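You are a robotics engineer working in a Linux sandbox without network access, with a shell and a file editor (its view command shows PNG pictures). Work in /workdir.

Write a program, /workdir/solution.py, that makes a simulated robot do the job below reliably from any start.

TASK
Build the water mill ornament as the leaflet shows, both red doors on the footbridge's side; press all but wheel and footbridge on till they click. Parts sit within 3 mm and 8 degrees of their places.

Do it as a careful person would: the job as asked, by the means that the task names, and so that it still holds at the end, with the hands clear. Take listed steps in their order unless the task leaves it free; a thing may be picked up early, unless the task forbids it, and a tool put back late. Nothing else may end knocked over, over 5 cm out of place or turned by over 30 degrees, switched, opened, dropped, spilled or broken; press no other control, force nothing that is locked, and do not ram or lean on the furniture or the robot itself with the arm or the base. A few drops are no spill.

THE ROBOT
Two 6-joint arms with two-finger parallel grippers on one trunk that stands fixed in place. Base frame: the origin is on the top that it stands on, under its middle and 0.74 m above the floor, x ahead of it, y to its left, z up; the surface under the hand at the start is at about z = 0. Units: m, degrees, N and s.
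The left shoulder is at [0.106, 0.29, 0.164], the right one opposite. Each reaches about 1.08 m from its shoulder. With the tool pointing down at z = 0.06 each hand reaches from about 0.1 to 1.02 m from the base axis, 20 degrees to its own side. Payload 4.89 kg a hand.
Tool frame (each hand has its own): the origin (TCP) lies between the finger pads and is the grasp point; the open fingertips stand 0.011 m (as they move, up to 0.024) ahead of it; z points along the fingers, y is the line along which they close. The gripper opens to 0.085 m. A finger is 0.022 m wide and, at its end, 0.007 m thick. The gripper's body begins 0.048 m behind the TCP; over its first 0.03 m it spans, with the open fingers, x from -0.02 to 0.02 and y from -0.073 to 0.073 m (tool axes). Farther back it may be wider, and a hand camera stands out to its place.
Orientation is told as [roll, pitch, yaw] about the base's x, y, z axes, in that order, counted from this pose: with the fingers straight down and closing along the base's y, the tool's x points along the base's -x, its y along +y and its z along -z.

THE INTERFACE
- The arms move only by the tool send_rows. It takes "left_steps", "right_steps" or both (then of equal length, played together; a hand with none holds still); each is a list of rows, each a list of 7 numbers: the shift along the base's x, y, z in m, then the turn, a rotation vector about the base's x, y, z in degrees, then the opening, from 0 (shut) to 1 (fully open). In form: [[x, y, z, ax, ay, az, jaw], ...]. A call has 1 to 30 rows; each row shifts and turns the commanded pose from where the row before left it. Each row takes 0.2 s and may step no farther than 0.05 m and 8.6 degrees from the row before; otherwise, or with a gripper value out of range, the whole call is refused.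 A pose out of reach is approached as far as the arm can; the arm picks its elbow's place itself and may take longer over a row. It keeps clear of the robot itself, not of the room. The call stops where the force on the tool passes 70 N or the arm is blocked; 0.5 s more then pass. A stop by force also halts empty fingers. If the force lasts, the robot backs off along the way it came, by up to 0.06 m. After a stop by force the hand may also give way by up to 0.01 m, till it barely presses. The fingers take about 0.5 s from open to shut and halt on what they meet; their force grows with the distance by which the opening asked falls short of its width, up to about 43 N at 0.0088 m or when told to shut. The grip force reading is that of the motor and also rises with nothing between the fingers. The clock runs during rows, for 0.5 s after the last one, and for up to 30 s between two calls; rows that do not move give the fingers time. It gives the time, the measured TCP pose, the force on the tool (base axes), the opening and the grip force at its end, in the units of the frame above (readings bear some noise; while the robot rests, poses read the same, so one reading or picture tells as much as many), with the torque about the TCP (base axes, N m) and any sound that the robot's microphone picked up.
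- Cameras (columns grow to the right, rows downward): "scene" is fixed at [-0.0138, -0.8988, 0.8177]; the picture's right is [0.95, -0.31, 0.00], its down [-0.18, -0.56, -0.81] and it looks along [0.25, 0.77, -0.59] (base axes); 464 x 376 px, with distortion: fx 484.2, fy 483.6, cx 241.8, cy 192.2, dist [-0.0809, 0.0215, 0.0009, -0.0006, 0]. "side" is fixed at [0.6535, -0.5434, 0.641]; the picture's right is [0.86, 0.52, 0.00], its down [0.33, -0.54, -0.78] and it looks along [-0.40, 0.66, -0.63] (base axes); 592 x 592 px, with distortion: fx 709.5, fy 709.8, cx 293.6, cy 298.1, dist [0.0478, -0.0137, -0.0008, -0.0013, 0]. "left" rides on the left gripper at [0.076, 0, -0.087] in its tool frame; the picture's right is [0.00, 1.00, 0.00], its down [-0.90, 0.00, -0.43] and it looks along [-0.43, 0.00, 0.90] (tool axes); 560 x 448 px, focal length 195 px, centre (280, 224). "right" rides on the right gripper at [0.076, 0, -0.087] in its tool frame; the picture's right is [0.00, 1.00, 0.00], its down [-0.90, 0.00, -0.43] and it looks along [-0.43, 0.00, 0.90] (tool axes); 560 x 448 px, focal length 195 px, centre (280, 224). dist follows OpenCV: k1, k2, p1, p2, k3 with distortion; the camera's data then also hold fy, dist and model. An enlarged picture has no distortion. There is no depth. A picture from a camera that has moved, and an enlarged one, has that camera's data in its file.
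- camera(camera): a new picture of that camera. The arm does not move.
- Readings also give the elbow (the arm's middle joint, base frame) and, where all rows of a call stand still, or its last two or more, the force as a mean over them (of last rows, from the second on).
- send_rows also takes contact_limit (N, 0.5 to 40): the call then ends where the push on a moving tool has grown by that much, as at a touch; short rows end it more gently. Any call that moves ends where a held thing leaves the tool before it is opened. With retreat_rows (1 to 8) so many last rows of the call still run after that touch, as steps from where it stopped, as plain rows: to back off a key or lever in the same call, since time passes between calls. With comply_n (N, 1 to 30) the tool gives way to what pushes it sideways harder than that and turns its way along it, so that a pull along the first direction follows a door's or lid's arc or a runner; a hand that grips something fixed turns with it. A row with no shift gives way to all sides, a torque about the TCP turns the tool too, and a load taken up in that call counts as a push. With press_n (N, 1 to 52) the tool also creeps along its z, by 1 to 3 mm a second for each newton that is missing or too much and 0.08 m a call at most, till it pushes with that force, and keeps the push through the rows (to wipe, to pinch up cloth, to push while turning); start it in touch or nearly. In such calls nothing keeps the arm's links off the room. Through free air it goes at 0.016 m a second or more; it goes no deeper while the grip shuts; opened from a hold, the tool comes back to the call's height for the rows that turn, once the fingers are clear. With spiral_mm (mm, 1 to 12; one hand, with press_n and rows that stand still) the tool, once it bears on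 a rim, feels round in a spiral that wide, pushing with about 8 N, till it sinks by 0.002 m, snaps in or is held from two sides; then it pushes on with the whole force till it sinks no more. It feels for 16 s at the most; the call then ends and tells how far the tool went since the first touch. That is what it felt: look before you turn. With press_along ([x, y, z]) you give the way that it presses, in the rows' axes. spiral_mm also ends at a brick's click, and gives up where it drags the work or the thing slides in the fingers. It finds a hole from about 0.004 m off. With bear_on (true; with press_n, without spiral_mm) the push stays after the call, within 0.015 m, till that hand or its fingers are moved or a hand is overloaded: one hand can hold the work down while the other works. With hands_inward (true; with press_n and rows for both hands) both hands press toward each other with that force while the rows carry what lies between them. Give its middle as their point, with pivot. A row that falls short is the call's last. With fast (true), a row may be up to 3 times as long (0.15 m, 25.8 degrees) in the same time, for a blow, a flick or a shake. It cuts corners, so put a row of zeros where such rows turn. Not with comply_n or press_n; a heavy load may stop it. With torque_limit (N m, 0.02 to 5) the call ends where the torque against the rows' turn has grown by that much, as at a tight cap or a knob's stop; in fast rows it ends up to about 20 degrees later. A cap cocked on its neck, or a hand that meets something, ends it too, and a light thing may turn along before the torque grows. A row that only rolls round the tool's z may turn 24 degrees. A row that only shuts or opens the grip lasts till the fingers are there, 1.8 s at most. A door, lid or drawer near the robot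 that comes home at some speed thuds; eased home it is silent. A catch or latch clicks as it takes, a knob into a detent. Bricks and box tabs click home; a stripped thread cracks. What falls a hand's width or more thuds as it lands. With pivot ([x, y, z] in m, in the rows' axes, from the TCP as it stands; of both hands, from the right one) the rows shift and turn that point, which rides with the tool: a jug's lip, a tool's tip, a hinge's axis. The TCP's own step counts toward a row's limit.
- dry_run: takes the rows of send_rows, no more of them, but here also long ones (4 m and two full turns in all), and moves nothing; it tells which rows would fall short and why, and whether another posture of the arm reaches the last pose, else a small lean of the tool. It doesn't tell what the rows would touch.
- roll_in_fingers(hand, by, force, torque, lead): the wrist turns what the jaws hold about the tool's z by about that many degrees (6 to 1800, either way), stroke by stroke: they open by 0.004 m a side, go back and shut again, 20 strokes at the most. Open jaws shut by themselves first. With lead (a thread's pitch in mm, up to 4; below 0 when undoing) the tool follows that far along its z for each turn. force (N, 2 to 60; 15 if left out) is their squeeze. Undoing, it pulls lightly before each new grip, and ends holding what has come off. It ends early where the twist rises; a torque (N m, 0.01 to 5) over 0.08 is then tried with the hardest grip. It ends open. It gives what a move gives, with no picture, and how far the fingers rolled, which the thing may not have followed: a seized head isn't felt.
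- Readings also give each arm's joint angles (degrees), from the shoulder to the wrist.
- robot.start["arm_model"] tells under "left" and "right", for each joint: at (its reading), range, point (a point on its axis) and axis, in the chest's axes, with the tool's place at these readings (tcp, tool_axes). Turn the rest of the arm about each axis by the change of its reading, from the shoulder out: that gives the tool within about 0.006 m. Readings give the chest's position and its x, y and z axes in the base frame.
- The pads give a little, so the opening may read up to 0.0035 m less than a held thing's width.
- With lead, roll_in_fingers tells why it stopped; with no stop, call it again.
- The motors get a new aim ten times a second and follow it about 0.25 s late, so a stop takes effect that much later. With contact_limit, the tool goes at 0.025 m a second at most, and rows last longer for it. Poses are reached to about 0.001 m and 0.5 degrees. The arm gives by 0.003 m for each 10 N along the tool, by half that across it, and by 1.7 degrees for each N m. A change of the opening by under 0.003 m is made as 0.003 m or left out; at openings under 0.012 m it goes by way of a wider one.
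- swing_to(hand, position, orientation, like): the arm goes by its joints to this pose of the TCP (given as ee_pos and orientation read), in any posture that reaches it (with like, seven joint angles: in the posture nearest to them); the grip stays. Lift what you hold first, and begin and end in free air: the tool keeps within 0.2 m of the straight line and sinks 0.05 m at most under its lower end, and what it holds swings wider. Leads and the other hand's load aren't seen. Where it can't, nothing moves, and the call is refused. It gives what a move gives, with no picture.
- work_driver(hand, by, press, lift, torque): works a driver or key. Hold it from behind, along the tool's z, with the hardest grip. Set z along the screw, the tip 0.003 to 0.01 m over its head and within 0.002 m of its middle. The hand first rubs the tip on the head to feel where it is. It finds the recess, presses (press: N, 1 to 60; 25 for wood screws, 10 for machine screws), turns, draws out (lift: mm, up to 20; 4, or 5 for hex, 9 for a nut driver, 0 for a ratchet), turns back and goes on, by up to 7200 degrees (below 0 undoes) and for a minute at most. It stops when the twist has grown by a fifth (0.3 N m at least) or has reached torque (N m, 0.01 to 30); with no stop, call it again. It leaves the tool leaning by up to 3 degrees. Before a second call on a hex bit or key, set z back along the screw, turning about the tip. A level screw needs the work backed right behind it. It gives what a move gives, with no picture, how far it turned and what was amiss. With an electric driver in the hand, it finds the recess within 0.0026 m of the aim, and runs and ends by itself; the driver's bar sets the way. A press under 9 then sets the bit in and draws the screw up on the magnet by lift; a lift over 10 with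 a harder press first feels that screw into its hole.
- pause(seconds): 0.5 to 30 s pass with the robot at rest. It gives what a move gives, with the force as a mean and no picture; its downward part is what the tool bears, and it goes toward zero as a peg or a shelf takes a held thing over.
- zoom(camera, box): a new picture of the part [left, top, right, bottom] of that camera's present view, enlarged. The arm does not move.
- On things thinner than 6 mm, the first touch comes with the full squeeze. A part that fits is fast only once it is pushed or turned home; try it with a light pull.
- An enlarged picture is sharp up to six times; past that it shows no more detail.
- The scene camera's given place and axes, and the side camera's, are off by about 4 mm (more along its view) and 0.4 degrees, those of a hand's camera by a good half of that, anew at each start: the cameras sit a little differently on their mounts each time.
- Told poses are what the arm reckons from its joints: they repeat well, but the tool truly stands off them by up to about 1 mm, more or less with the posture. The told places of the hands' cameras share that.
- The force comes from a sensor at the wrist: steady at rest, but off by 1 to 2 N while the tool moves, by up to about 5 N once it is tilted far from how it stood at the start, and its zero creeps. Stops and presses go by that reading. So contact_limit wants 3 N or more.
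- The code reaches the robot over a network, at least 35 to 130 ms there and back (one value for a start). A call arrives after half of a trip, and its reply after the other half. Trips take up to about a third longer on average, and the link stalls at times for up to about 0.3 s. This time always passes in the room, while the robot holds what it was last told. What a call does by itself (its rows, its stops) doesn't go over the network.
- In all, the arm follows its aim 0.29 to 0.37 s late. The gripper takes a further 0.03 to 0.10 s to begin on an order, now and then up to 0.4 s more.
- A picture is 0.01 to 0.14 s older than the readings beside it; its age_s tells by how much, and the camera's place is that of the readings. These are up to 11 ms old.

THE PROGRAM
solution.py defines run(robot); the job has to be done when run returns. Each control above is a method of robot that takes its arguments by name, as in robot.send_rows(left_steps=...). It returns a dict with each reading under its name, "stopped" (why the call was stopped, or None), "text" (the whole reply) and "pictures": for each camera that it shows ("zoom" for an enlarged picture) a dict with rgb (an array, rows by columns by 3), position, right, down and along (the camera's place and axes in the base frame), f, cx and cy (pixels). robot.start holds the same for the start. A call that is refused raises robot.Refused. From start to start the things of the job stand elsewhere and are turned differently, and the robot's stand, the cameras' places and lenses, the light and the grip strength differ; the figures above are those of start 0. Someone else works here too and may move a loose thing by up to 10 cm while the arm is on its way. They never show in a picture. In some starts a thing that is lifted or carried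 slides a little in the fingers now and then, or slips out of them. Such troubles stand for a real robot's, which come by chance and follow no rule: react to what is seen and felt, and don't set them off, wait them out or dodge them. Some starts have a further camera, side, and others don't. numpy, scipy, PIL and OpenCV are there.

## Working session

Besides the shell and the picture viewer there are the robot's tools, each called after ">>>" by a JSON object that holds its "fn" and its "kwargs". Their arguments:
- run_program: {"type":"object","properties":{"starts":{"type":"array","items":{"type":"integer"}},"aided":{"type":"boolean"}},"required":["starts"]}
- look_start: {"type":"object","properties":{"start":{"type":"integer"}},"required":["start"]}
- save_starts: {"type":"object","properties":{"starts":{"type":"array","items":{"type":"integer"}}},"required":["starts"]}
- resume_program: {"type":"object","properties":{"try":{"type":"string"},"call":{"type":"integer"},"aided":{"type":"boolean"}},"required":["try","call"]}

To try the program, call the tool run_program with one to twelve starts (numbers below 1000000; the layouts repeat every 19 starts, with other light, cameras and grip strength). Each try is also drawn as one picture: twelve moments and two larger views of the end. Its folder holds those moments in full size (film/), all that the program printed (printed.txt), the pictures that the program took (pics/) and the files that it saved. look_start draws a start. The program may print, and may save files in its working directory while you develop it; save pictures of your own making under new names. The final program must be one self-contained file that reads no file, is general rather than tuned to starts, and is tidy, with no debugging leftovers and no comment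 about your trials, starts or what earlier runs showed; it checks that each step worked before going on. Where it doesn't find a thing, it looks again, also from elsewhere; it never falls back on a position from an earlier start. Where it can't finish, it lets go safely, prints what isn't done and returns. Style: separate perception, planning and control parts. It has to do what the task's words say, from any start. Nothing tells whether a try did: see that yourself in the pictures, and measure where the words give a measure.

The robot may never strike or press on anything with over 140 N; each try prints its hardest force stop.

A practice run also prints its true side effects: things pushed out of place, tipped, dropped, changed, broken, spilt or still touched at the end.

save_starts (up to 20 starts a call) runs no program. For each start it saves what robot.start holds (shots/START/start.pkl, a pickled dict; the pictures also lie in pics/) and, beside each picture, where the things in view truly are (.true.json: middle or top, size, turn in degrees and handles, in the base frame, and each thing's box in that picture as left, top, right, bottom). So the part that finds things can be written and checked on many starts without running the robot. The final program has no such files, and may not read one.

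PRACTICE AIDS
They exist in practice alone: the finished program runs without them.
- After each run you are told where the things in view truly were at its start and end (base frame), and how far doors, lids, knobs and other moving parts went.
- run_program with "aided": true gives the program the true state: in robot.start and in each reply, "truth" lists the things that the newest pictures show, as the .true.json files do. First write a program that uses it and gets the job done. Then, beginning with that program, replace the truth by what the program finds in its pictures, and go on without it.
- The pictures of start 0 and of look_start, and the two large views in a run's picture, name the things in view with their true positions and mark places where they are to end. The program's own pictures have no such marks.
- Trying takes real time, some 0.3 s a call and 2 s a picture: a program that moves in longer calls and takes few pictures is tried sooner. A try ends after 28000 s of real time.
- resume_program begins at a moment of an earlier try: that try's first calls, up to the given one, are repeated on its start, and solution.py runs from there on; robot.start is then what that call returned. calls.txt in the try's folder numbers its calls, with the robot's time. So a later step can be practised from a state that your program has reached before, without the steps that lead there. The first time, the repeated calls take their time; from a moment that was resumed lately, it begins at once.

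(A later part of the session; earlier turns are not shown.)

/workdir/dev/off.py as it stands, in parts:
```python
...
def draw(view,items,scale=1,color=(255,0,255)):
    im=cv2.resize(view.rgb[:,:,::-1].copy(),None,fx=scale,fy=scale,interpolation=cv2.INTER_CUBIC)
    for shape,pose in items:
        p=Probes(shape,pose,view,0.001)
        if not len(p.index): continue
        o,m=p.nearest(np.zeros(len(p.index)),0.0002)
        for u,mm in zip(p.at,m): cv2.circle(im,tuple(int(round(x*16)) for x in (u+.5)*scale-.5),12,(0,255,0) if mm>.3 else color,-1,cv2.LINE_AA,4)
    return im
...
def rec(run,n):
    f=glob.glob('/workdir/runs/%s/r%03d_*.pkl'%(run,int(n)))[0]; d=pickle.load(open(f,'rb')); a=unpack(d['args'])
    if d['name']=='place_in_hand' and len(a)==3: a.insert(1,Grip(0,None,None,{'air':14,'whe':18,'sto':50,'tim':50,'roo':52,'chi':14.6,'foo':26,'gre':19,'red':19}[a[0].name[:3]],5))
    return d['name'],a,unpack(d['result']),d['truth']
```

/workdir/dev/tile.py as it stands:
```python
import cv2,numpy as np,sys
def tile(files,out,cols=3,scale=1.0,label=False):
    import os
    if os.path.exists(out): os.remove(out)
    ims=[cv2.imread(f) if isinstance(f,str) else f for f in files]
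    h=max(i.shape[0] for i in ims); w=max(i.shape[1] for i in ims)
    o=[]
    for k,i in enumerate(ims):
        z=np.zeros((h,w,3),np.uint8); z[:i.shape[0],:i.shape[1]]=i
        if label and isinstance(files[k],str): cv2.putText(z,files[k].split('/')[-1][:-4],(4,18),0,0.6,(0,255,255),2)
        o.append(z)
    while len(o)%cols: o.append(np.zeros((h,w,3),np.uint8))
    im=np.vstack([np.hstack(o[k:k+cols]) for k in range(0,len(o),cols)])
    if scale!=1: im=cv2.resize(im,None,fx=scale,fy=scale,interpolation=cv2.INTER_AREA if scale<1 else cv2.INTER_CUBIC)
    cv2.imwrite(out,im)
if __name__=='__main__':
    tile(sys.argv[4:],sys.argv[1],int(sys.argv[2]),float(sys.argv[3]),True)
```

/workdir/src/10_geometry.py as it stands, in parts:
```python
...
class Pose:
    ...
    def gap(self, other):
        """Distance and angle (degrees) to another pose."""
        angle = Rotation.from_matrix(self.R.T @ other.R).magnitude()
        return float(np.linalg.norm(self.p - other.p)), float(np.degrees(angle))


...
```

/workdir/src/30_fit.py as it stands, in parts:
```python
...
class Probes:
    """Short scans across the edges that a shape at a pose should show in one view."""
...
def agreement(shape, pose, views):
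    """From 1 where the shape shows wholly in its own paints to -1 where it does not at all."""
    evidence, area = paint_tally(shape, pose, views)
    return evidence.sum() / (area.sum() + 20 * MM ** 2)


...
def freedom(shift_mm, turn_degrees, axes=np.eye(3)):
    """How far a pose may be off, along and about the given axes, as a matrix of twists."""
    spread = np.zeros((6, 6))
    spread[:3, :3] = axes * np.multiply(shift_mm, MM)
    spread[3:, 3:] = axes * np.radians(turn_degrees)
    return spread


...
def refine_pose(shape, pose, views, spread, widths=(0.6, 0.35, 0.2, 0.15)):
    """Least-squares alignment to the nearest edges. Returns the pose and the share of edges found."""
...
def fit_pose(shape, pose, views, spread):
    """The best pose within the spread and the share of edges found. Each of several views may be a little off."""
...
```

```bash
cd /workdir; for s in 100 104 105 106 107 108 111 112 117 118; do echo == $s; grep -c . runs/040_start$s/log.txt; grep "SETBACK\|END\|pop\|WATCH\|70 N\|force" runs/040_start$s/log.txt | cut -c1-170 | head -30; done
```

```text
== 100
432
523/1049 SETBACK the footbridge slipped from the fingers @ hover < insert < carry_out < g < make_move
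549/1119    ! ['heard: pop']
760/1572 SETBACK something is in the way @ reach < withdraw < press_home < g < click_in
775/1603 SETBACK the base is not in sight @ __missing__ < inspect < take_step < build < run
790/1646 SETBACK the base is not in sight @ __missing__ < inspect < take_step < build < run
805/1674 SETBACK the base is not in sight @ __missing__ < inspect < take_step < build < run
820/1700 SETBACK the base is not in sight @ __missing__ < inspect < take_step < build < run
835/1718 SETBACK the base is not in sight @ __missing__ < inspect < take_step < build < run
850/1740 SETBACK the base is not in sight @ __missing__ < inspect < take_step < build < run
856/1766    ! ['heard: pop']
865/1770 SETBACK the base is not in sight @ __missing__ < inspect < take_step < build < run
880/1798 SETBACK the base is not in sight @ __missing__ < inspect < take_step < build < run
895/1808 SETBACK the base is not in sight @ __missing__ < inspect < take_step < build < run
896/1820 END cpu 387
== 104
415
115/281 SETBACK the left hand did not get there: stopped in row 25 (left hand): the held thing left the tool; the commanded pose is now the measured one @ move < travel <
494/1027    ! ['the left tool went since the first touch: [0.0029, -0.0005, 0.0014]', 'heard: pop']
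503/1036 SETBACK the chimney pot does not go onto its seat @ insert < carry_out < g < make_move < build_in
506/1042 SETBACK the left hand did not get there: stopped in row 16 (left hand): the held thing left the tool; the commanded pose is now the measured one @ move < travel 
616/1237    ! ['heard: pop', 'stopped in row 4 (left hand): the force on the tool passed its limit at 70 N (the readings are from after the stop); the commanded pose is n
631/1266    ! ['heard: snap, pop']
832/1690 SETBACK the left hand did not get there: stopped in row 30 (left hand): the held thing left the tool; the commanded pose is now the measured one @ move < travel 
941/1897 END cpu 231
== 105
392
527/1063 SETBACK the left hand did not get there: stopped in row 6 (left hand): the held thing left the tool; the commanded pose is now the measured one @ move < travel <
554/1117    ! ['stopped in row 1 (left hand): the force on the tool passed its limit at 70 N (the readings are from after the stop); the commanded pose is now the measure
558/1125 SETBACK the footbridge was not caught @ grasp < carry_out < g < make_move < build_in
725/1463 SETBACK the green plant is no longer where it was @ pinpoint < touch < press_home < g < click_in
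778/1568 SETBACK the right hand did not get there: stopped in row 13 (right hand): the held thing left the tool; the commanded pose is now the measured one @ move < trave
886/1797 END cpu 243
== 106
339
775/1584 END cpu 185
== 107
374
857/1718 END cpu 317
== 108
386
94/212 SETBACK the roof has been moved @ check_surroundings < grasp < carry_out < g < make_move
330/686 SETBACK the timbered storey slipped from the fingers @ hover < insert < carry_out < g < make_move
342/732 SETBACK the left hand did not get there: stopped in row 7 (left hand): the held thing left the tool; the commanded pose is now the measured one @ move < travel < 
698/1404 SETBACK the green plant is no longer where it was @ pinpoint < touch < press_home < g < click_in
749/1507 SETBACK the left hand did not get there: stopped in row 6 (left hand): the held thing left the tool; the commanded pose is now the measured one @ move < hover < 
867/1731 END cpu 218
== 111
217
193/381 SETBACK the right hand did not get there: stopped in row 11 (right hand): the held thing left the tool; the commanded pose is now the measured one @ move < travel
435/855 SETBACK the chimney pot sits badly in the fingers @ lower < set_down < carry_out < g < make_move
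436/855 SETBACK nowhere to put the chimney pot down @ way_down < g < empty < take_step < build
437/855 SETBACK nowhere to put the chimney pot down @ way_down < g < empty < take_step < build
438/855 SETBACK nowhere to put the chimney pot down @ way_down < g < empty < take_step < build
439/855 SETBACK nowhere to put the chimney pot down @ way_down < g < empty < take_step < build
440/855 SETBACK nowhere to put the chimney pot down @ way_down < g < empty < take_step < build
441/855 SETBACK nowhere to put the chimney pot down @ way_down < g < empty < take_step < build
442/855 SETBACK nowhere to put the chimney pot down @ way_down < g < empty < take_step < build
443/855 SETBACK nowhere to put the chimney pot down @ way_down < g < empty < take_step < build
444/855 SETBACK nowhere to put the chimney pot down @ way_down < g < empty < take_step < build
452/881 END cpu 129
== 112
393
476/963 SETBACK the left hand did not get there: stopped in row 19 (left hand): the held thing left the tool; the commanded pose is now the measured one @ move < travel <
507/1023 SETBACK the footbridge slipped from the fingers @ hover < insert < carry_out < g < make_move
602/1225 SETBACK the green plant is no longer where it was @ pinpoint < touch < press_home < g < click_in
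619/1258 SETBACK the green plant is no longer where it was @ pinpoint < touch < press_home < g < click_in
636/1288 SETBACK the green plant is no longer where it was @ pinpoint < touch < press_home < g < click_in
653/1321 SETBACK the green plant is no longer where it was @ pinpoint < touch < press_home < g < click_in
670/1355 SETBACK the green plant is no longer where it was @ pinpoint < touch < press_home < g < click_in
687/1388 SETBACK the green plant is no longer where it was @ pinpoint < touch < press_home < g < click_in
823/1658 END cpu 209
== 117
618
610/1291 SETBACK the green plant is not as it seemed @ inspect < is_seated < build_in < take_step < build
625/1326 SETBACK no way to take the green plant @ make_room < next_move < g < <lambda> < make_move
665/1450 SETBACK no way to take the green plant @ make_room < next_move < g < <lambda> < make_move
702/1569 SETBACK the green plant is not as it seemed @ inspect < is_seated < build_in < take_step < build
764/1766 SETBACK no way to take the green plant @ make_room < next_move < g < <lambda> < make_move
913/2285 SETBACK the green plant is not as it seemed @ inspect < is_seated < build_in < take_step < build
999/2549 SETBACK the green plant is not as it seemed @ inspect < is_seated < build_in < take_step < build
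1082/2796 SETBACK the green plant is not as it seemed @ inspect < is_seated < build_in < take_step < build
1142/2987 SETBACK the green plant is not as it seemed @ inspect < is_seated < build_in < take_step < build
1228/3273 SETBACK the green plant is not as it seemed @ inspect < is_seated < build_in < take_step < build
1229/3282 END cpu 1163
== 118
389
395/816 SETBACK the chimney pot was not caught @ grasp < carry_out < g < make_move < build_in
578/1182 SETBACK the footbridge was not caught @ grasp < carry_out < g < make_move < build_in
609/1245 SETBACK the footbridge was not caught @ grasp < carry_out < g < make_move < build_in
865/1797 END cpu 227
```

```bash
cd /workdir; grep -v "feel False\|revise  \|trim" runs/040_start112/log.txt | cut -c1-190 | awk -F/ '$1>=575 && $1<=720' | head -60; echo; grep -v "revise  \|trim" runs/040_start105/log.txt | cut -c1-220 | awk -F/ '$1>=520 && $1<=600' | head -60
```

```text
577/1172    shut 0.0187 36.6 F [-0.1 -0.6  0.3]
581/1179 #88 place_in_hand green plant d[0.0 0.0 0.0|0.0 0.0 0.0] sh0.21 ag0.58 T-err[-0.   0.2  0.1] tilt0 yaw86.0 0.1s
582/1179 #89 pinpoint base d[-0.5 -0.2 0.0|0.0 0.0 -0.0] sh0.26 ag0.70 T-err[-4.7  0.5  0. ] tilt0 yaw85.0 0.1s
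589/1191    feel True off [0.67 0.21 4.19] F [-0.2 -0.9  0.8] 0.001
598/1209 #90 identify green plant n2 [244.1 -33.7 27.0|-0.0 -0.0 95.8] sure=True d[0.7 0.1 0.0|0.0 -0.0 2.7] sh0.27 ag0.88 T-err[ 0.  -0.2 -1. ] tilt0 yaw86.0 5.5s
598/1209    seated True d[0.7 0.1 0.0|0.0 -0.0 2.7]
598/1209    seated True d[0.7 0.1 0.0|0.0 -0.0 2.7]
598/1209 PRESS green plant 6 5 misfit [0.75 2.71]
602/1225 #91 pinpoint green plant None  T[0.244, -0.033, 0.067] 0.0s
602/1225 SETBACK the green plant is no longer where it was @ pinpoint < touch < press_home < g < click_in
607/1229 #93 revise green plant:[245.1 -34.6 26.0|-0.6 -2.3 -88.1] T-err[ 1.4 -0.5 -2.1] tilt0 yaw86.0 0.8s
611/1236 #94 identify base n2 [255.8 67.6 9.0|-0.0 -0.0 84.7] sure=True d[0.8 0.1 -0.0|0.0 -0.0 0.1] sh0.37 ag0.63 T-err[-3.8  0.6 -0. ] tilt0 yaw85.0 1.2s
615/1243 #95 identify green plant n2 [244.3 -33.3 27.0|0.0 -0.0 95.0] sure=True d[-0.8 1.3 1.0|-0.7 -3.6 -176.9] sh0.19 ag0.86 T-err[ 0.2  0.2 -1. ] tilt0 yaw86.0 4.7s
615/1243    seated True d[-0.1 0.5 -0.0|0.0 0.0 1.8]
615/1243    seated True d[-0.1 0.5 -0.0|0.0 0.0 1.8]
615/1243 PRESS green plant 6 5 misfit [0.46 1.8 ]
619/1258 #96 pinpoint green plant None  T[0.244, -0.033, 0.067] 0.0s
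619/1258 SETBACK the green plant is no longer where it was @ pinpoint < touch < press_home < g < click_in
624/1262 #98 revise green plant:[245.2 -34.9 25.2|0.3 2.6 80.6] T-err[ 1.8  0.3 -2.9] tilt0 yaw86.0 0.8s
628/1269 #99 identify base n2 [255.6 67.4 9.0|-0.1 0.0 84.7] sure=True d[-0.2 -0.2 -0.0|-0.0 -0.1 -0.0] sh0.37 ag0.66 T-err[-4.1  0.4 -0. ] tilt0 yaw85.0 1.3s
632/1276 #100 identify green plant n2 [244.3 -33.4 27.0|-0.0 -0.0 95.4] sure=True d[-0.9 1.5 1.8|2.6 -0.4 14.8] sh0.25 ag0.83 T-err[ 0.3  0.1 -1. ] tilt0 yaw86.0 1.3s
632/1276    seated True d[0.2 0.6 0.0|0.0 -0.0 2.3]
632/1276    seated True d[0.2 0.6 0.0|0.0 -0.0 2.3]
632/1276 PRESS green plant 6 5 misfit [0.63 2.26]
636/1288 #101 pinpoint green plant None  T[0.244, -0.033, 0.067] 0.0s
636/1288 SETBACK the green plant is no longer where it was @ pinpoint < touch < press_home < g < click_in
641/1292 #103 revise green plant:[245.0 -33.6 26.3|-0.9 -0.7 98.8] T-err[ 0.3 -0.7 -1.7] tilt0 yaw86.0 0.8s
645/1299 #104 identify base n2 [255.9 67.4 9.0|-0.0 0.0 84.7] sure=True d[0.4 -0.0 0.0|-0.0 -0.0 0.0] sh0.34 ag0.65 T-err[-3.7  0.4  0. ] tilt0 yaw85.0 1.2s
649/1306 #105 identify green plant n2 [244.2 -33.4 27.0|-0.0 -0.0 92.7] sure=True d[-0.8 0.3 0.7|-0.8 0.8 -6.0] sh0.17 ag0.85 T-err[ 0.2  0.1 -1. ] tilt0 yaw86.0 4.8s
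649/1306    seated True d[-0.3 0.6 0.0|0.0 -0.0 -0.4]
649/1306    seated True d[-0.3 0.6 0.0|0.0 -0.0 -0.4]
649/1306 PRESS green plant 6 5 misfit [0.66 0.44]
653/1321 #106 pinpoint green plant None  T[0.244, -0.033, 0.067] 0.0s
653/1321 SETBACK the green plant is no longer where it was @ pinpoint < touch < press_home < g < click_in
658/1325 #108 revise green plant:[245.3 -34.7 25.7|0.3 2.7 90.2] T-err[ 1.4  0.6 -2.4] tilt0 yaw86.0 0.8s
662/1332 #109 identify base n2 [255.8 67.6 9.0|-0.0 0.0 84.6] sure=True d[-0.1 0.3 0.0|-0.0 -0.0 -0.1] sh0.38 ag0.66 T-err[-3.9  0.6  0. ] tilt0 yaw85.0 1.2s
666/1339 #110 identify green plant n2 [244.0 -33.4 27.0|-0.1 -0.1 94.5] sure=True d[-1.2 1.3 1.4|2.7 -0.2 4.4] sh0.22 ag0.85 T-err[-0.  0. -1.] tilt0 yaw86.0 5.8s
666/1339    seated True d[-0.1 0.3 0.0|0.1 -0.1 1.4]
666/1339    seated True d[-0.1 0.3 0.0|0.1 -0.1 1.4]
666/1339 PRESS green plant 6 5 misfit [0.29 1.42]
670/1355 #111 pinpoint green plant None  T[0.244, -0.033, 0.067] 0.0s
670/1355 SETBACK the green plant is no longer where it was @ pinpoint < touch < press_home < g < click_in
675/1359 #113 revise green plant:[244.9 -35.1 25.9|-0.1 1.7 89.2] T-err[ 0.9 -0.4 -2.1] tilt0 yaw86.0 0.8s
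679/1366 #114 identify base n2 [255.7 67.5 9.0|-0.0 -0.0 84.7] sure=True d[-0.1 -0.2 -0.0|0.0 -0.0 0.1] sh0.37 ag0.66 T-err[-4.   0.5 -0. ] tilt0 yaw85.0 1.2s
683/1373 #115 identify green plant n2 [244.3 -33.5 27.0|-0.0 0.0 93.6] sure=True d[-0.6 1.6 1.1|1.7 0.1 4.4] sh0.32 ag0.84 T-err[ 0.3  0.  -1. ] tilt0 yaw86.0 4.6s
683/1373    seated True d[0.1 0.4 0.0|-0.0 -0.0 0.5]
683/1373    seated True d[0.1 0.4 0.0|-0.0 -0.0 0.5]
683/1373 PRESS green plant 6 5 misfit [0.42 0.47]
687/1388 #116 pinpoint green plant None  T[0.244, -0.033, 0.067] 0.0s
687/1388 SETBACK the green plant is no longer where it was @ pinpoint < touch < press_home < g < click_in
692/1393 #118 revise green plant:[245.2 -34.2 26.5|-0.3 1.0 79.0] T-err[ 1.2 -0.  -1.5] tilt0 yaw86.0 0.8s
696/1400 #119 identify base n2 [255.6 67.8 9.0|0.0 -0.0 84.7] sure=True d[-0.1 0.3 -0.0|0.0 0.0 0.0] sh0.37 ag0.64 T-err[-4.1  0.8 -0. ] tilt0 yaw85.0 1.3s
700/1406 #120 identify green plant n2 [244.4 -33.3 27.0|-0.0 0.0 -91.1] sure=True d[-0.8 0.9 0.5|0.3 -1.5 -170.0] sh0.28 ag0.74 T-err[ 0.4 -0.8 -1. ] tilt0 yaw86.0 1.5s
700/1406    seated True d[0.3 0.2 0.0|0.0 -0.0 175.8]
700/1406    seated True d[0.3 0.2 0.0|0.0 -0.0 175.8]
700/1406 PRESS green plant 6 5 misfit [0.37 4.25]
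704/1417 #121 pinpoint green plant d[-0.5 0.4 0.0|0.0 0.0 0.0] sh0.43 ag0.85 T-err[-0.1 -0.4 -1. ] tilt0 yaw86.0 0.1s
708/1426    feel True off [0.28 0.13 4.06] F [ 0.2 -0.8  0.3] 0.001
714/1435    ! ['heard: snap']
715/1437    press (8, 12, 16, 21, 27, 35, 45, 52)  n6 d[-0.4 -0.4 -1.6|-0.3 0.1 0.1] F [2.4 1.2 2.4]

521/1049 #77 pinpoint footbridge d[-0.1 -0.0 0.0|0.0 0.0 0.0] sh0.51 ag0.85 T-err[-0.2  0.9 -0.8] tilt0 yaw150.0 0.1s
524/1056    feel False off [-0.22 -0.62 -0.16] F [ 0.2 -0.3  0.8] 0.002
525/1058    shut 0.0259 43.8 F [0.5 0.1 0.7]
527/1063    ! ['stopped in row 6 (left hand): the held thing left the tool; the commanded pose is now the measured one']
527/1063 SETBACK the left hand did not get there: stopped in row 6 (left hand): the held thing left the tool; the commanded pose is now the measured one @ move < travel < hover < insert < carry_out
533/1071 #79 revise footbridge:[358.8 -39.7 10.7|0.3 -0.1 -26.8] T-err[0.8 0.3 0.9] tilt0 yaw153.0 1.0s
537/1078 #80 identify base n2 [225.7 -9.2 9.0|-0.0 0.0 81.6] sure=True d[-0.1 -0.1 -0.0|-0.0 -0.0 0.0] sh0.41 ag0.68 T-err[-4.   0.9 -0. ] tilt0 yaw82.0 1.4s
539/1084    feel False off [-0.16 -0.6  -0.44] F [ 0.2 -0.1  0. ] 
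542/1088    feel False off [-0.42  0.12 -0.04] F [0.2 0.6 0.3] 
543/1088 #81 identify footbridge n2 [357.8 -39.5 9.0|-0.0 -0.0 153.2] sure=True d[-1.0 0.2 -1.7|-0.4 -0.4 180.0] sh0.57 ag0.67 T-err[-0.2  0.5 -0.8] tilt0 yaw153.0 1.6s
543/1088 MOVE footbridge left cost 1.8 lean 0/0 w26 gap5.0 tip [-0.   0.  15.6] to [272.1 17.4 27.0|0.0 0.0 -98.4]
547/1107    feel False off [ 0.27  1.18 -0.44] F [-0.2 -0.3  0.8] 
549/1107 #82 pinpoint footbridge d[-0.1 0.1 0.0|0.0 0.0 0.0] sh0.49 ag0.85 T-err[-0.3  0.6 -0.8] tilt0 yaw153.0 0.1s
551/1112    feel False off [ 0.11 -0.39  0.85] F [ 0.  -0.2 -0.3] 
552/1114    feel False off [-0.19  0.51  0.75] F [ 0.  -0.1 -0.1] 0.002
553/1116    shut 0.0 35.3 F [-1.  -0.5 -0.4]
554/1117    ! ['stopped in row 1 (left hand): the force on the tool passed its limit at 70 N (the readings are from after the stop); the commanded pose is now the measured one']
558/1125    feel False off [0.04 0.09 0.7 ] F [ 0.2 -0.5 -1.2] 
558/1125 SETBACK the footbridge was not caught @ grasp < carry_out < g < make_move < build_in
564/1133 #84 revise footbridge:[359.2 -39.6 10.1|0.2 0.0 -26.8] T-err[0.2 1.3 0.3] tilt0 yaw153.0 1.0s
568/1139 #85 identify base n2 [225.9 -9.3 9.0|-0.1 0.0 81.6] sure=True d[0.2 -0.1 -0.0|-0.0 -0.1 0.0] sh0.45 ag0.67 T-err[-3.8  0.8 -0. ] tilt0 yaw82.0 1.4s
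570/1146    feel False off [ 0.26 -0.73  0.39] F [0.3 0.3 0.5] 
573/1150    feel False off [ 1.3  -0.1  -0.31] F [-0.2 -0.3  0.3] 
574/1150 #86 identify footbridge n2 [358.5 -40.0 9.0|0.0 0.0 153.3] sure=True d[-0.7 -0.4 -1.1|0.1 0.3 -179.9] sh0.55 ag0.67 T-err[-0.5  1.  -0.8] tilt0 yaw153.0 1.7s
574/1150 MOVE footbridge left cost 1.7 lean 0/0 w26 gap5.0 tip [-0.   0.  15.6] to [272.3 17.3 27.0|0.0 0.0 81.6]
577/1163    feel False off [ 0.05 -0.63 -0.66] F [-0.3 -0.1  0. ] 
579/1163 #87 pinpoint footbridge d[0.0 -0.1 0.0|-0.0 -0.0 -0.2] sh0.58 ag0.82 T-err[-0.5  0.9 -0.8] tilt0 yaw153.0 0.1s
582/1170    feel False off [ 0.22  0.17 -0.16] F [0.2 0.  0.9] 0.002
583/1172    shut 0.0259 44.0 F [0.  0.2 1. ]
586/1183    feel False off [ 0.45 -0.46 -0.28] F [ 0.1 -0.2  0.6] 
588/1183 #88 place_in_hand footbridge d[0.0 0.0 0.0|0.0 0.0 0.0] sh0.27 ag0.83 T-err[-0.3  1.  -0.1] tilt0 yaw82.0 0.1s
589/1183 #89 pinpoint base d[-0.1 0.5 0.0|0.0 -0.0 0.1] sh0.33 ag0.55 T-err[-3.9  1.3  0. ] tilt0 yaw82.0 0.2s
596/1194    feel True off [-0.95  0.24  2.82] F [-0.2 -0.7  1.1] 0.001
```

```bash
cd /workdir; grep -v "revise  \|trim" runs/040_start118/log.txt | cut -c1-200 | awk -F/ '($1>=375 && $1<=420) || ($1>=555 && $1<=650)' | head -90
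```

```text
375/764    feel False off [0.34 0.08 0.26] F [ 0.  -0.1  0.5] 
378/770    feel False off [-0.42  0.28 -0.34] F [-0.5 -0.7  0.5] 
379/770 #58 identify chimney pot n2 [462.6 -144.2 15.7|87.8 7.4 104.3] sure=True d[0.1 0.9 -0.7|0.9 -3.0 -1.2] sh0.24 ag0.81 T-err[0.3 0.6 0.2] tilt88 yaw112.0 5.0s
379/770 MOVE chimney pot left cost 1.1 lean 2/2 w15 gap5.0 tip [ 0.   2.  11.5] to [414.1 -13.0 15.8|-87.8 0.0 -82.5]
383/794    feel False off [-0.32  0.96 -0.26] F [ 0.  -1.   0.1] 
385/794 #59 pinpoint chimney pot d[0.1 -0.4 0.0|-0.0 0.0 0.9] sh0.48 ag0.84 T-err[0.4 0.4 0.2] tilt88 yaw112.0 0.1s
387/800    feel False off [-0.65 -0.33 -1.1 ] F [-0.4 -0.5  0.4] 
388/802    feel False off [0.6  0.35 0.49] F [ 0.  -0.5 -0.1] 0.002
389/803    shut 0.0 36.0 F [ 0.4 -0.2 13.2]
395/816    feel False off [-0.44  0.13  0.29] F [-0.3 -0.3 -0.4] 
395/816 SETBACK the chimney pot was not caught @ grasp < carry_out < g < make_move < build_in
400/822 #61 revise chimney pot:[486.7 -142.0 17.6|93.0 5.8 -72.3] T-err[1.2 0.7 1. ] tilt88 yaw-78.0 0.8s
404/829 #62 identify base n2 [265.9 15.3 9.0|0.0 -0.0 -89.4] sure=True d[0.0 -0.2 0.0|-0.0 -0.0 -0.1] sh0.34 ag0.68 T-err[ 4.4 -0.4  0. ] tilt0 yaw-89.0 1.9s
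406/838    feel False off [-0.42 -0.86  0.26] F [-0.2 -0.6  0.1] 
409/843    feel False off [ 0.22 -0.22  0.56] F [-0.5 -0.9  0. ] 
410/843 #63 identify chimney pot n2 [464.1 -149.3 16.3|88.9 21.6 106.7] sure=True d[-22.6 -7.4 -1.2|-13.2 21.8 178.1] sh0.33 ag0.82 T-err[-0.4 -0.1  0.5] tilt88 yaw-78.0 4.3s
410/843 MOVE chimney pot left cost 1.1 lean 1/2 w15 gap5.0 tip [ 0.   2.  11.5] to [414.1 -13.1 15.8|-87.8 0.0 -82.5]
413/858    feel False off [-0.57  0.32  1.22] F [-0.5 -0.7  0.1] 
415/858 #64 pinpoint chimney pot d[-0.2 -0.4 0.0|0.0 -0.0 0.8] sh0.50 ag0.84 T-err[-0.7 -0.3  0.5] tilt88 yaw-78.0 0.1s
417/863    feel False off [ 0.45  1.05 -0.49] F [-0.3 -0.2  0.5] 
418/865    feel False off [ 0.06  0.18 -0.09] F [-0.2 -0.4  0.5] 0.002
419/867    shut 0.0149 45.3 F [-0.1 -0.5  1. ]
556/1137    feel False off [ 0.08 -0.1  -0.34] F [-0.6 -0.9 -0.1] 
557/1137 #80 identify base n2 [265.9 15.4 9.0|-0.0 -0.0 -89.4] sure=True d[-0.4 0.7 -0.0|-0.0 0.0 0.0] sh0.34 ag0.68 T-err[ 4.4 -0.3 -0. ] tilt0 yaw-89.0 1.2s
559/1143    feel False off [-0.04  0.33 -0.53] F [-0.5 -0.8  0. ] 
562/1150    feel False off [ 0.47 -0.14 -0.33] F [-0.5 -0.2 -0.3] 
563/1150 #81 identify footbridge n2 [502.9 -17.5 9.0|0.0 0.0 -88.8] sure=True d[-0.3 0.2 -0.8|-1.5 -1.1 -179.8] sh0.24 ag0.76 T-err[-0.1 -0.5 -0.8] tilt0 yaw-89.0 1.4s
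563/1150 MOVE footbridge left cost 1.5 lean 0/0 w26 gap5.0 tip [-0.   0.  15.6] to [224.2 -18.0 27.0|0.0 0.0 -89.4]
566/1161    feel False off [-0.08 -0.28 -0.37] F [-0.4 -0.2  0.2] 
568/1161 #82 pinpoint footbridge d[-0.1 0.3 0.0|-0.0 -0.0 0.0] sh0.47 ag0.85 T-err[-0.2 -0.2 -0.8] tilt0 yaw-89.0 0.1s
571/1169    feel False off [-0.02  0.29  0.73] F [-0.2 -0.4  0.4] 0.002
572/1170    shut 0.0 37.1 F [-0.5 -0.6 -0.1]
578/1182    feel False off [ 0.42  0.23 -0.1 ] F [-0.7 -0.1 -0.7] 
578/1182 SETBACK the footbridge was not caught @ grasp < carry_out < g < make_move < build_in
583/1186 #84 revise footbridge:[504.8 -17.0 9.9|1.4 0.9 91.5] T-err[2.1 0.1 0.1] tilt0 yaw-89.0 0.9s
587/1193 #85 identify base n2 [265.9 15.2 9.0|-0.0 0.0 -89.4] sure=True d[-0.0 -0.2 0.0|0.0 0.0 0.1] sh0.36 ag0.69 T-err[ 4.4 -0.5  0. ] tilt0 yaw-89.0 1.3s
589/1199    feel False off [ 0.27 -0.71 -0.48] F [-1.1 -0.6 -0.1] 
592/1207    feel False off [ 0.51 -0.78 -0.48] F [-0.6 -0.7  0. ] 
593/1207 #86 identify footbridge n2 [503.1 -17.3 9.0|-0.0 -0.0 91.6] sure=True d[-1.7 -0.2 -0.9|1.0 -1.3 0.1] sh0.11 ag0.79 T-err[ 0.1 -0.3 -0.8] tilt0 yaw-89.0 1.4s
593/1207 MOVE footbridge left cost 1.5 lean 0/0 w26 gap5.0 tip [-0.   0.  15.6] to [224.3 -18.2 27.0|0.0 0.0 90.6]
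597/1224    feel False off [ 0.67 -0.66 -0.74] F [-0.9 -0.6  0.5] 
599/1224 #87 pinpoint footbridge d[-0.1 -0.1 0.0|0.0 0.0 0.1] sh0.47 ag0.89 T-err[ 0.1 -0.4 -0.8] tilt0 yaw-89.0 0.1s
602/1231    feel False off [-0.26 -0.53  0.56] F [-0.6 -0.8  0.1] 0.002
603/1233    shut 0.0 37.8 F [-0.5 -0.4  0.1]
609/1245    feel False off [-0.3 -0.8  0.3] F [-0.8 -0.4  0. ] 
609/1245 SETBACK the footbridge was not caught @ grasp < carry_out < g < make_move < build_in
614/1249 #89 revise footbridge:[503.1 -17.3 10.3|1.3 0.7 91.3] T-err[1.3 0.8 0.5] tilt0 yaw-89.0 0.9s
618/1256 #90 identify base n2 [266.0 15.3 9.0|0.1 0.0 -89.5] sure=True d[0.1 0.1 -0.0|0.0 -0.1 -0.1] sh0.35 ag0.67 T-err[ 4.5 -0.4 -0. ] tilt0 yaw-89.0 1.3s
620/1262    feel False off [ 0.16 -0.03 -0.26] F [-0.4 -0.8  0. ] 
623/1268    feel False off [0.44 0.1  0.44] F [-0.8 -0.8  0.3] 
624/1268 #91 identify footbridge n2 [501.6 -17.8 9.0|0.1 0.0 -88.6] sure=True d[-1.5 -0.4 -1.3|-1.9 -1.1 -179.9] sh0.11 ag0.76 T-err[-0.4  0.2 -0.8] tilt0 yaw-89.0 1.6s
624/1268    plan 4.6s
624/1268 MOVE footbridge left cost 3.5 lean 15/15 w26 gap5.0 tip [-3.55  0.   14.83] to [224.2 -18.1 27.0|0.0 0.0 90.5]
627/1284    feel False off [ 0.55 -0.23 -0.26] F [-0.6 -1.   0. ] 
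629/1284 #92 pinpoint footbridge d[0.0 0.4 0.0|-0.0 0.0 -0.0] sh0.54 ag0.85 T-err[-0.4  0.7 -0.8] tilt0 yaw-89.0 0.1s
631/1290    feel False off [-0.48  0.63  0.56] F [-0.4 -0.5  0.6] 
632/1292    feel False off [ 0.53 -0.56 -0.15] F [-0.1 -0.8  0.4] 0.002
633/1293    shut 0.0261 46.7 F [ 0.2 -0.7  0.6]
638/1318    feel False off [ 0.07  0.1  -0.3 ] F [-0.8 -0.5 -0.3] 
640/1318 #93 place_in_hand footbridge d[-0.1 -1.1 -2.8|-3.9 0.6 0.2] sh0.25 ag0.84 T-err[ 0.4 -0.5  0.1] tilt4 yaw91.0 0.1s
641/1318 #94 pinpoint base d[-0.3 0.1 0.0|0.0 0.0 0.3] sh0.34 ag0.38 T-err[ 4.1 -0.3  0. ] tilt0 yaw-89.0 0.1s
643/1322    feel False off [-0.06 -0.13 -0.75] F [-0.9 -0.7 -0.3] 
645/1326    feel True off [ 0.34 -0.33  3.65] F [-0.9 -1.   0.1] 0.001
650/1337    feel False off [-0.54 -0.62  0.28] F [-1.2 -0.5 -0.5] 
```

```bash
cd /workdir/dev; cat > q18.py <<'E'
from off import *
ims=[]
for run,n in (('040_start112',91),('040_start112',96),('040_start112',121)):
    name,(part,pose,view),r,t=rec(run,n)
    spread = freedom((1.5, 1.5, 0.01), (0.01, 0.01, 0.8))
    near, far = refine_pose(part.shape, pose, [view], spread), fit_pose(part.shape, pose, [view], spread)
    print(n,near[1],far[1],agreement(part.shape,near[0],[view]),agreement(part.shape,far[0],[view]),near[0].gap(pose),far[0].gap(pose),len(Probes(part.shape,pose,view,0.001).index))
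    ims.append(draw(view,[(part.shape,pose)]))
cv2.imwrite('/tmp/a.png',np.hstack(ims))
E
OMP_NUM_THREADS=1 timeout 100 python3 q18.py
```

```text
91 0.0 0.0 -0.14826432552306226 -0.14826432552306226 (0.0, 0.0) (0.0, 0.0) 0
96 0.0 0.0 0.1393898201296393 -0.12714377660122353 (0.0, 0.0) (0.0009005845253472162, 1.9953382549741983) 1
121 0.4187839179121493 0.4152227757283783 0.8490866744682195 0.8486625472737379 (0.00065786407432509, 0.00484348974705864) (0.0006535948395754466, 0.027949306583221464) 152
```

View /tmp/a.png

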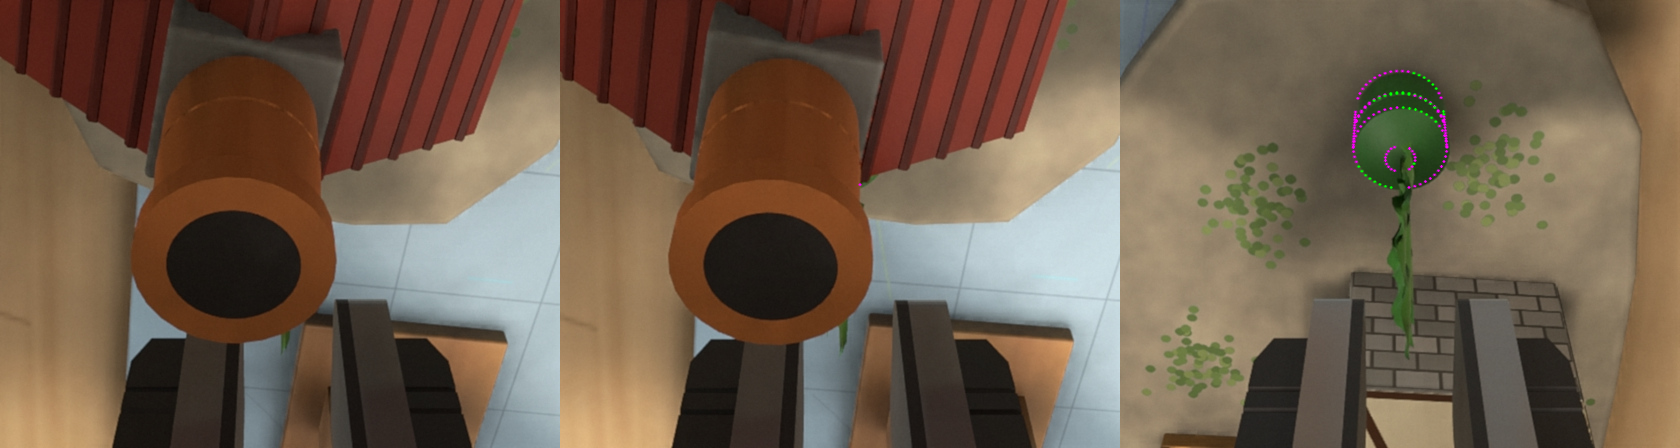

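```bash
cd /workdir; grep -v "revise  \|trim\|feel False" runs/040_start100/log.txt | cut -c1-200 | awk -F/ '($1>=515 && $1<=770)' | head -90; grep -h -A6 "PRESS \(green\|red\)" runs/04*/log.txt | grep "press (" | cut -c1-140
```

```text
515/1027 #74 pinpoint footbridge d[0.3 0.1 0.0|-0.0 0.0 0.0] sh0.44 ag0.81 T-err[-0.4  0.2 -0.8] tilt0 yaw79.0 0.1s
519/1036    shut 0.026 40.7 F [-0.6 -0.4  0.5]
522/1046    ! ['stopped in row 14 (right hand): the held thing left the tool; the commanded pose is now the measured one']
523/1049 SETBACK the footbridge slipped from the fingers @ hover < insert < carry_out < g < make_move
528/1053 #76 revise footbridge:[269.6 -76.2 44.4|176.5 -1.1 -72.0] T-err[-0.8 -0.5 -1.8] tilt180 yaw108.0 0.9s
532/1061 #77 identify base n2 [275.8 -40.9 9.3|-0.3 0.2 -69.4] sure=True d[-0.2 -0.3 0.3|0.1 0.3 0.2] sh0.24 ag0.50 T-err[2.9 1.1 0.3] tilt0 yaw-70.0 1.4s
538/1070 #78 identify footbridge n2 [269.3 -76.3 45.4|-180.0 0.1 -72.6] sure=True d[-0.3 -0.1 1.1|2.1 -3.0 -0.6] sh0.13 ag0.74 T-err[-0.7 -0.3 -0.8] tilt180 yaw108.0 6.4s
538/1070    plan 11.3s
538/1070 MOVE footbridge right cost 7.0 lean 30/60 w64 gap5.0 tip [ 0.    3.95 10.36] to [413.5 62.7 21.9|90.0 0.0 -150.0]
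543/1100 #79 pinpoint footbridge d[0.0 0.2 0.0|0.0 -0.0 0.7] sh0.45 ag0.87 T-err[-0.6 -0.1 -0.8] tilt180 yaw108.0 0.1s
547/1110    shut 0.064 41.0 F [-0.5  0.3  0.4]
549/1119    ! ['heard: pop']
552/1123 #80 place_in_hand footbridge d[0.0 0.0 0.0|0.0 0.0 0.0] sh0.16 ag0.58 T-err[-0.9  0.5  1.1] tilt90 yaw30.0 0.2s
559/1134    feel True off [-0.07 -0.07  3.83] F [ 0.6  0.5 -1.2] 0.001
570/1155 #81 identify footbridge n2 [413.1 62.4 21.9|90.0 -0.0 -149.7] sure=True d[-0.4 -0.3 -0.0|-0.0 -0.0 0.3] sh0.18 ag0.54 T-err[-0.5  0.4 -0.1] tilt90 yaw30.0 5.9s
570/1155 MOVE footbridge right cost 7.5 lean 30/60 w64 gap5.0 tip [ 0.   -4.29 11.34] to [408.9 70.7 9.0|0.0 0.0 -150.0]
575/1173 #82 pinpoint footbridge d[0.4 0.1 0.0|-0.0 0.0 0.4] sh0.39 ag0.33 T-err[-0.2  0.4 -0.1] tilt90 yaw30.0 0.1s
579/1182    shut 0.064 40.7 F [-1.1 -0.8  1. ]
583/1191 #83 place_in_hand footbridge d[0.0 0.0 0.0|0.0 0.0 0.0] sh0.42 ag0.69 T-err[-0.5 -0.3  0.1] tilt1 yaw30.0 0.2s
590/1201    feel True off [0.56 0.06 5.06] F [ 0.8  0.1 -0.8] 0.001
601/1223 #84 identify footbridge n2 [409.4 70.5 9.0|-0.0 0.0 -149.6] sure=True d[0.4 -0.2 0.0|0.0 -0.0 0.4] sh0.11 ag0.64 T-err[-0.6 -0.5 -0.8] tilt0 yaw30.0 1.6s
601/1223 MOVE footbridge right cost 1.7 lean 0/0 w26 gap5.0 tip [-0.   0.  15.6] to [248.3 -86.6 27.0|0.0 0.0 -69.4]
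608/1242 #85 pinpoint footbridge d[0.5 -0.3 0.0|-0.0 0.0 0.0] sh0.41 ag0.79 T-err[-0.1 -0.8 -0.8] tilt0 yaw30.0 0.1s
612/1251    shut 0.026 40.5 F [-1.   0.6  1.2]
618/1273 #86 place_in_hand footbridge d[0.0 0.0 0.0|0.0 0.0 0.0] sh0.28 ag0.68 T-err[-0.1 -0.7 -0.3] tilt0 yaw111.0 0.1s
619/1273 #87 pinpoint base d[-0.1 0.5 -0.0|-0.0 0.0 0.1] sh0.32 ag0.54 T-err[ 2.7  1.6 -0. ] tilt0 yaw-70.0 0.1s
626/1285    feel True off [0.53 0.29 3.02] F [-0.8 -0.2  1.2] 0.001
636/1302 #88 identify footbridge n2 [248.2 -85.7 27.0|0.0 -0.0 110.6] sure=True d[-0.0 0.5 -0.0|0.0 -0.0 179.8] sh0.08 ag0.77 T-err[-0.8 -0.7 -0.8] tilt0 yaw110.0 1.6s
636/1302    seated True d[-0.0 0.5 -0.0|0.0 -0.0 179.8]
636/1302    seated True d[-0.0 0.5 -0.0|0.0 -0.0 179.8]
645/1314 #91 identify base n2 [276.0 -40.8 9.0|-0.0 -0.0 -69.6] sure=True d[0.2 -0.3 -0.0|-0.0 -0.0 -0.3] sh0.23 ag0.49 T-err[ 3.   1.3 -0. ] tilt0 yaw-70.0 1.3s
651/1326 #92 identify green plant n2 [424.2 -33.1 20.8|97.9 5.4 106.6] sure=True d[0.5 -0.5 -0.9|-8.9 -3.9 -1.9] sh0.17 ag0.77 T-err[ 0.2 -1.   0.4] tilt97 yaw110.0 5.6s
651/1326 MOVE green plant right cost 1.5 lean 0/13 w19 gap5.0 tip [ 0.28 -2.92  9.39] to [425.9 -60.1 20.7|97.9 -7.4 141.5]
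656/1343 #93 pinpoint green plant d[-0.3 -0.2 -0.0|0.0 -0.0 0.7] sh0.30 ag0.85 T-err[-0.3 -0.8  0.4] tilt97 yaw110.0 0.1s
660/1352    shut 0.0187 40.5 F [-1.1  0.   1. ]
666/1374 #94 place_in_hand green plant d[0.0 0.0 0.0|0.0 0.0 0.0] sh0.09 ag0.83 T-err[-0.3 -0.  -0.2] tilt97 yaw143.0 0.1s
673/1385    feel True off [ 0.4  -0.58  3.31] F [-0.3  0.2  0. ] 0.001
684/1407 #95 identify green plant n2 [423.8 -58.8 20.7|97.8 -2.5 139.7] sure=True d[-2.1 1.3 -0.0|-3.1 -3.9 -1.7] sh0.33 ag0.78 T-err[ 0.2 -0.8  0.4] tilt98 yaw143.0 4.5s
684/1407 MOVE green plant right cost 8.4 lean 38/60 w19 gap5.0 tip [-0.09 -2.   12.46] to [449.5 -29.2 9.0|0.0 0.0 180.0]
689/1423 #96 pinpoint green plant d[0.5 -0.5 -0.0|0.0 0.0 1.6] sh0.48 ag0.82 T-err[-0.2 -0.7  0.4] tilt98 yaw143.0 0.0s
693/1432    shut 0.0187 41.0 F [-1.4 -1.  -0.5]
697/1441 #97 place_in_hand green plant d[0.2 1.2 -4.9|-0.6 -0.4 -0.5] sh0.36 ag0.83 T-err[-0.5  1.7 -4.3] tilt1 yaw170.0 0.2s
712/1469 #98 identify green plant n2 [448.4 -31.0 9.0|0.0 -0.0 178.6] sure=True d[-1.1 -1.9 0.0|-0.0 0.0 -1.4] sh0.09 ag0.71 T-err[-1.1  0.   0. ] tilt0 yaw169.0 4.8s
712/1469 MOVE green plant right cost 4.0 lean 15/15 w19 gap5.0 tip [-2.39  0.    7.81] to [242.3 55.6 27.0|0.0 0.0 118.9]
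717/1486 #99 pinpoint green plant d[0.3 -0.3 -0.0|-0.0 -0.0 0.0] sh0.41 ag0.51 T-err[-0.8 -0.3  0. ] tilt0 yaw169.0 0.0s
721/1495    shut 0.0187 40.6 F [-1.2  0.   0.3]
726/1508 #100 place_in_hand green plant d[0.0 0.0 0.0|0.0 0.0 0.0] sh0.13 ag0.71 T-err[-0.7 -0.6 -0.6] tilt0 yaw109.0 0.1s
727/1508 #101 pinpoint base d[0.6 0.1 -0.0|-0.0 -0.0 0.4] sh0.16 ag0.27 T-err[ 3.6  1.4 -0. ] tilt0 yaw-70.0 0.2s
734/1520    feel True off [0.74 0.46 4.2 ] F [-0.4 -0.5  0.8] 0.001
744/1538 #102 identify green plant n2 [242.1 55.7 27.0|-0.0 -0.0 116.5] sure=True d[-0.2 0.3 0.0|0.0 0.0 -2.8] sh0.06 ag0.82 T-err[-1.1  0.1 -1. ] tilt0 yaw109.0 5.3s
744/1538    seated True d[-0.2 0.3 0.0|0.0 -0.1 177.2]
744/1538    seated True d[-0.2 0.3 0.0|0.0 -0.1 177.2]
744/1538 PRESS green plant 6 4 misfit [0.35 2.78]
748/1551 #103 pinpoint green plant d[1.0 -0.5 0.0|-0.0 -0.0 -0.0] sh0.17 ag0.78 T-err[-0.1 -0.4 -1. ] tilt0 yaw109.0 0.0s
752/1560    feel True off [0.   0.56 4.18] F [-1.5  0.3  1.7] 0.001
756/1566    ! ['heard: snap']
759/1571    press (8, 12, 16, 21, 27, 35, 45, 52)  n6 d[0.4 -2.3 -14.5|-1.2 0.4 0.3] F [-0.5 -0.3  0.7]
760/1572    feel True off [  3.03  -9.11 -69.35] F [-1.4  0.2 -2.6] 
760/1572 SETBACK something is in the way @ reach < withdraw < press_home < g < click_in
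761/1576    ! ['heard: thud']
765/1576 #104 revise base:moved None T[0.384, -0.063, 0.258] 0.1s
765/1576 #105 revise air stone:None T[0.388, -0.047, 0.183] wheel:None T[0.409, -0.047, 0.226] stone storey:None T[0.394, -0.041, 0.288] timbered storey:None T[0.431, -0.042, 0.289] roof:None T[0.403,
770/1589 #106 revise base:None T[0.383, 0.106, 0.257] 0.1s
770/1589 #107 revise air stone:None T[0.387, 0.121, 0.182] wheel:None T[0.408, 0.122, 0.225] stone storey:None T[0.394, 0.129, 0.287] timbered storey:None T[0.431, 0.128, 0.288] roof:None T[0.403, 0.0
759/1571    press (8, 12, 16, 21, 27, 35, 45, 52)  n6 d[0.4 -2.3 -14.5|-1.2 0.4 0.3] F [-0.5 -0.3  0.7]
802/1614    press (8, 12, 16, 21, 27, 35, 45, 52)  n4 d[-1.1 1.3 -0.9|0.0 -0.1 0.0] F [3.  0.3 2.6]
922/1863    press (8, 12, 16, 21, 27, 35, 45, 52)  n5 d[-0.4 -0.2 -1.4|0.3 -0.3 -0.0] F [2.7 1.8 2.4]
753/1512    press (8, 12, 16, 21, 27, 35, 45, 52)  n6 d[0.0 -0.9 -1.8|0.2 0.1 -0.1] F [ 1.6 -0.5  5.4]
864/1757    press (8, 12, 16, 21, 27, 35, 45, 52)  n4 d[0.3 0.2 -1.7|0.1 -0.1 -0.0] F [-0.9 -0.4  5. ]
660/1354    press (8, 12, 16, 21, 27, 35, 45, 52)  n6 d[-1.2 -0.1 -1.7|0.3 0.1 -0.6] F [-0.6 -3.7  2.8]
755/1547    press (8, 12, 16, 21, 27, 35, 45, 52)  n5 d[-0.8 -0.2 -1.4|-0.2 0.1 0.0] F [-0.3 -0.9  4.2]
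714/1426    press (8, 12, 16, 21, 27, 35, 45, 52)  n5 d[-0.1 -0.2 -1.3|-0.4 0.5 0.0] F [0.4 1.6 3.8]
838/1684    press (8, 12, 16, 21, 27, 35, 45, 52)  n5 d[-0.3 -0.7 -1.6|0.1 -0.1 -0.0] F [1.  2.1 4.5]
726/1452    press (8, 12, 16, 21, 27, 35, 45, 52)  n6 d[-1.2 1.1 -2.0|-0.1 0.1 -0.0] F [-0.4  0.6  2.9]
844/1689    press (8, 12, 16, 21, 27, 35, 45, 52)  n6 d[-0.7 0.8 -0.9|-0.1 -0.2 -0.3] F [-2.7  2.9  7.8]
715/1437    press (8, 12, 16, 21, 27, 35, 45, 52)  n6 d[-0.4 -0.4 -1.6|-0.3 0.1 0.1] F [2.4 1.2 2.4]
799/1617    press (8, 12, 16, 21, 27, 35, 45, 52)  n5 d[0.1 0.2 -1.5|0.2 0.6 -0.5] F [2.1 0.5 2.2]
754/1568    press (8, 12, 16, 21, 27, 35, 45, 52)  n6 d[0.3 -0.5 -1.1|-0.7 0.4 0.0] F [-1.1  0.9  5. ]
844/1761    press (8, 12, 16, 21, 27, 35, 45, 52)  n5 d[-0.3 -0.9 -1.3|0.1 -0.1 0.5] F [0.5 2.5 2.7]
```

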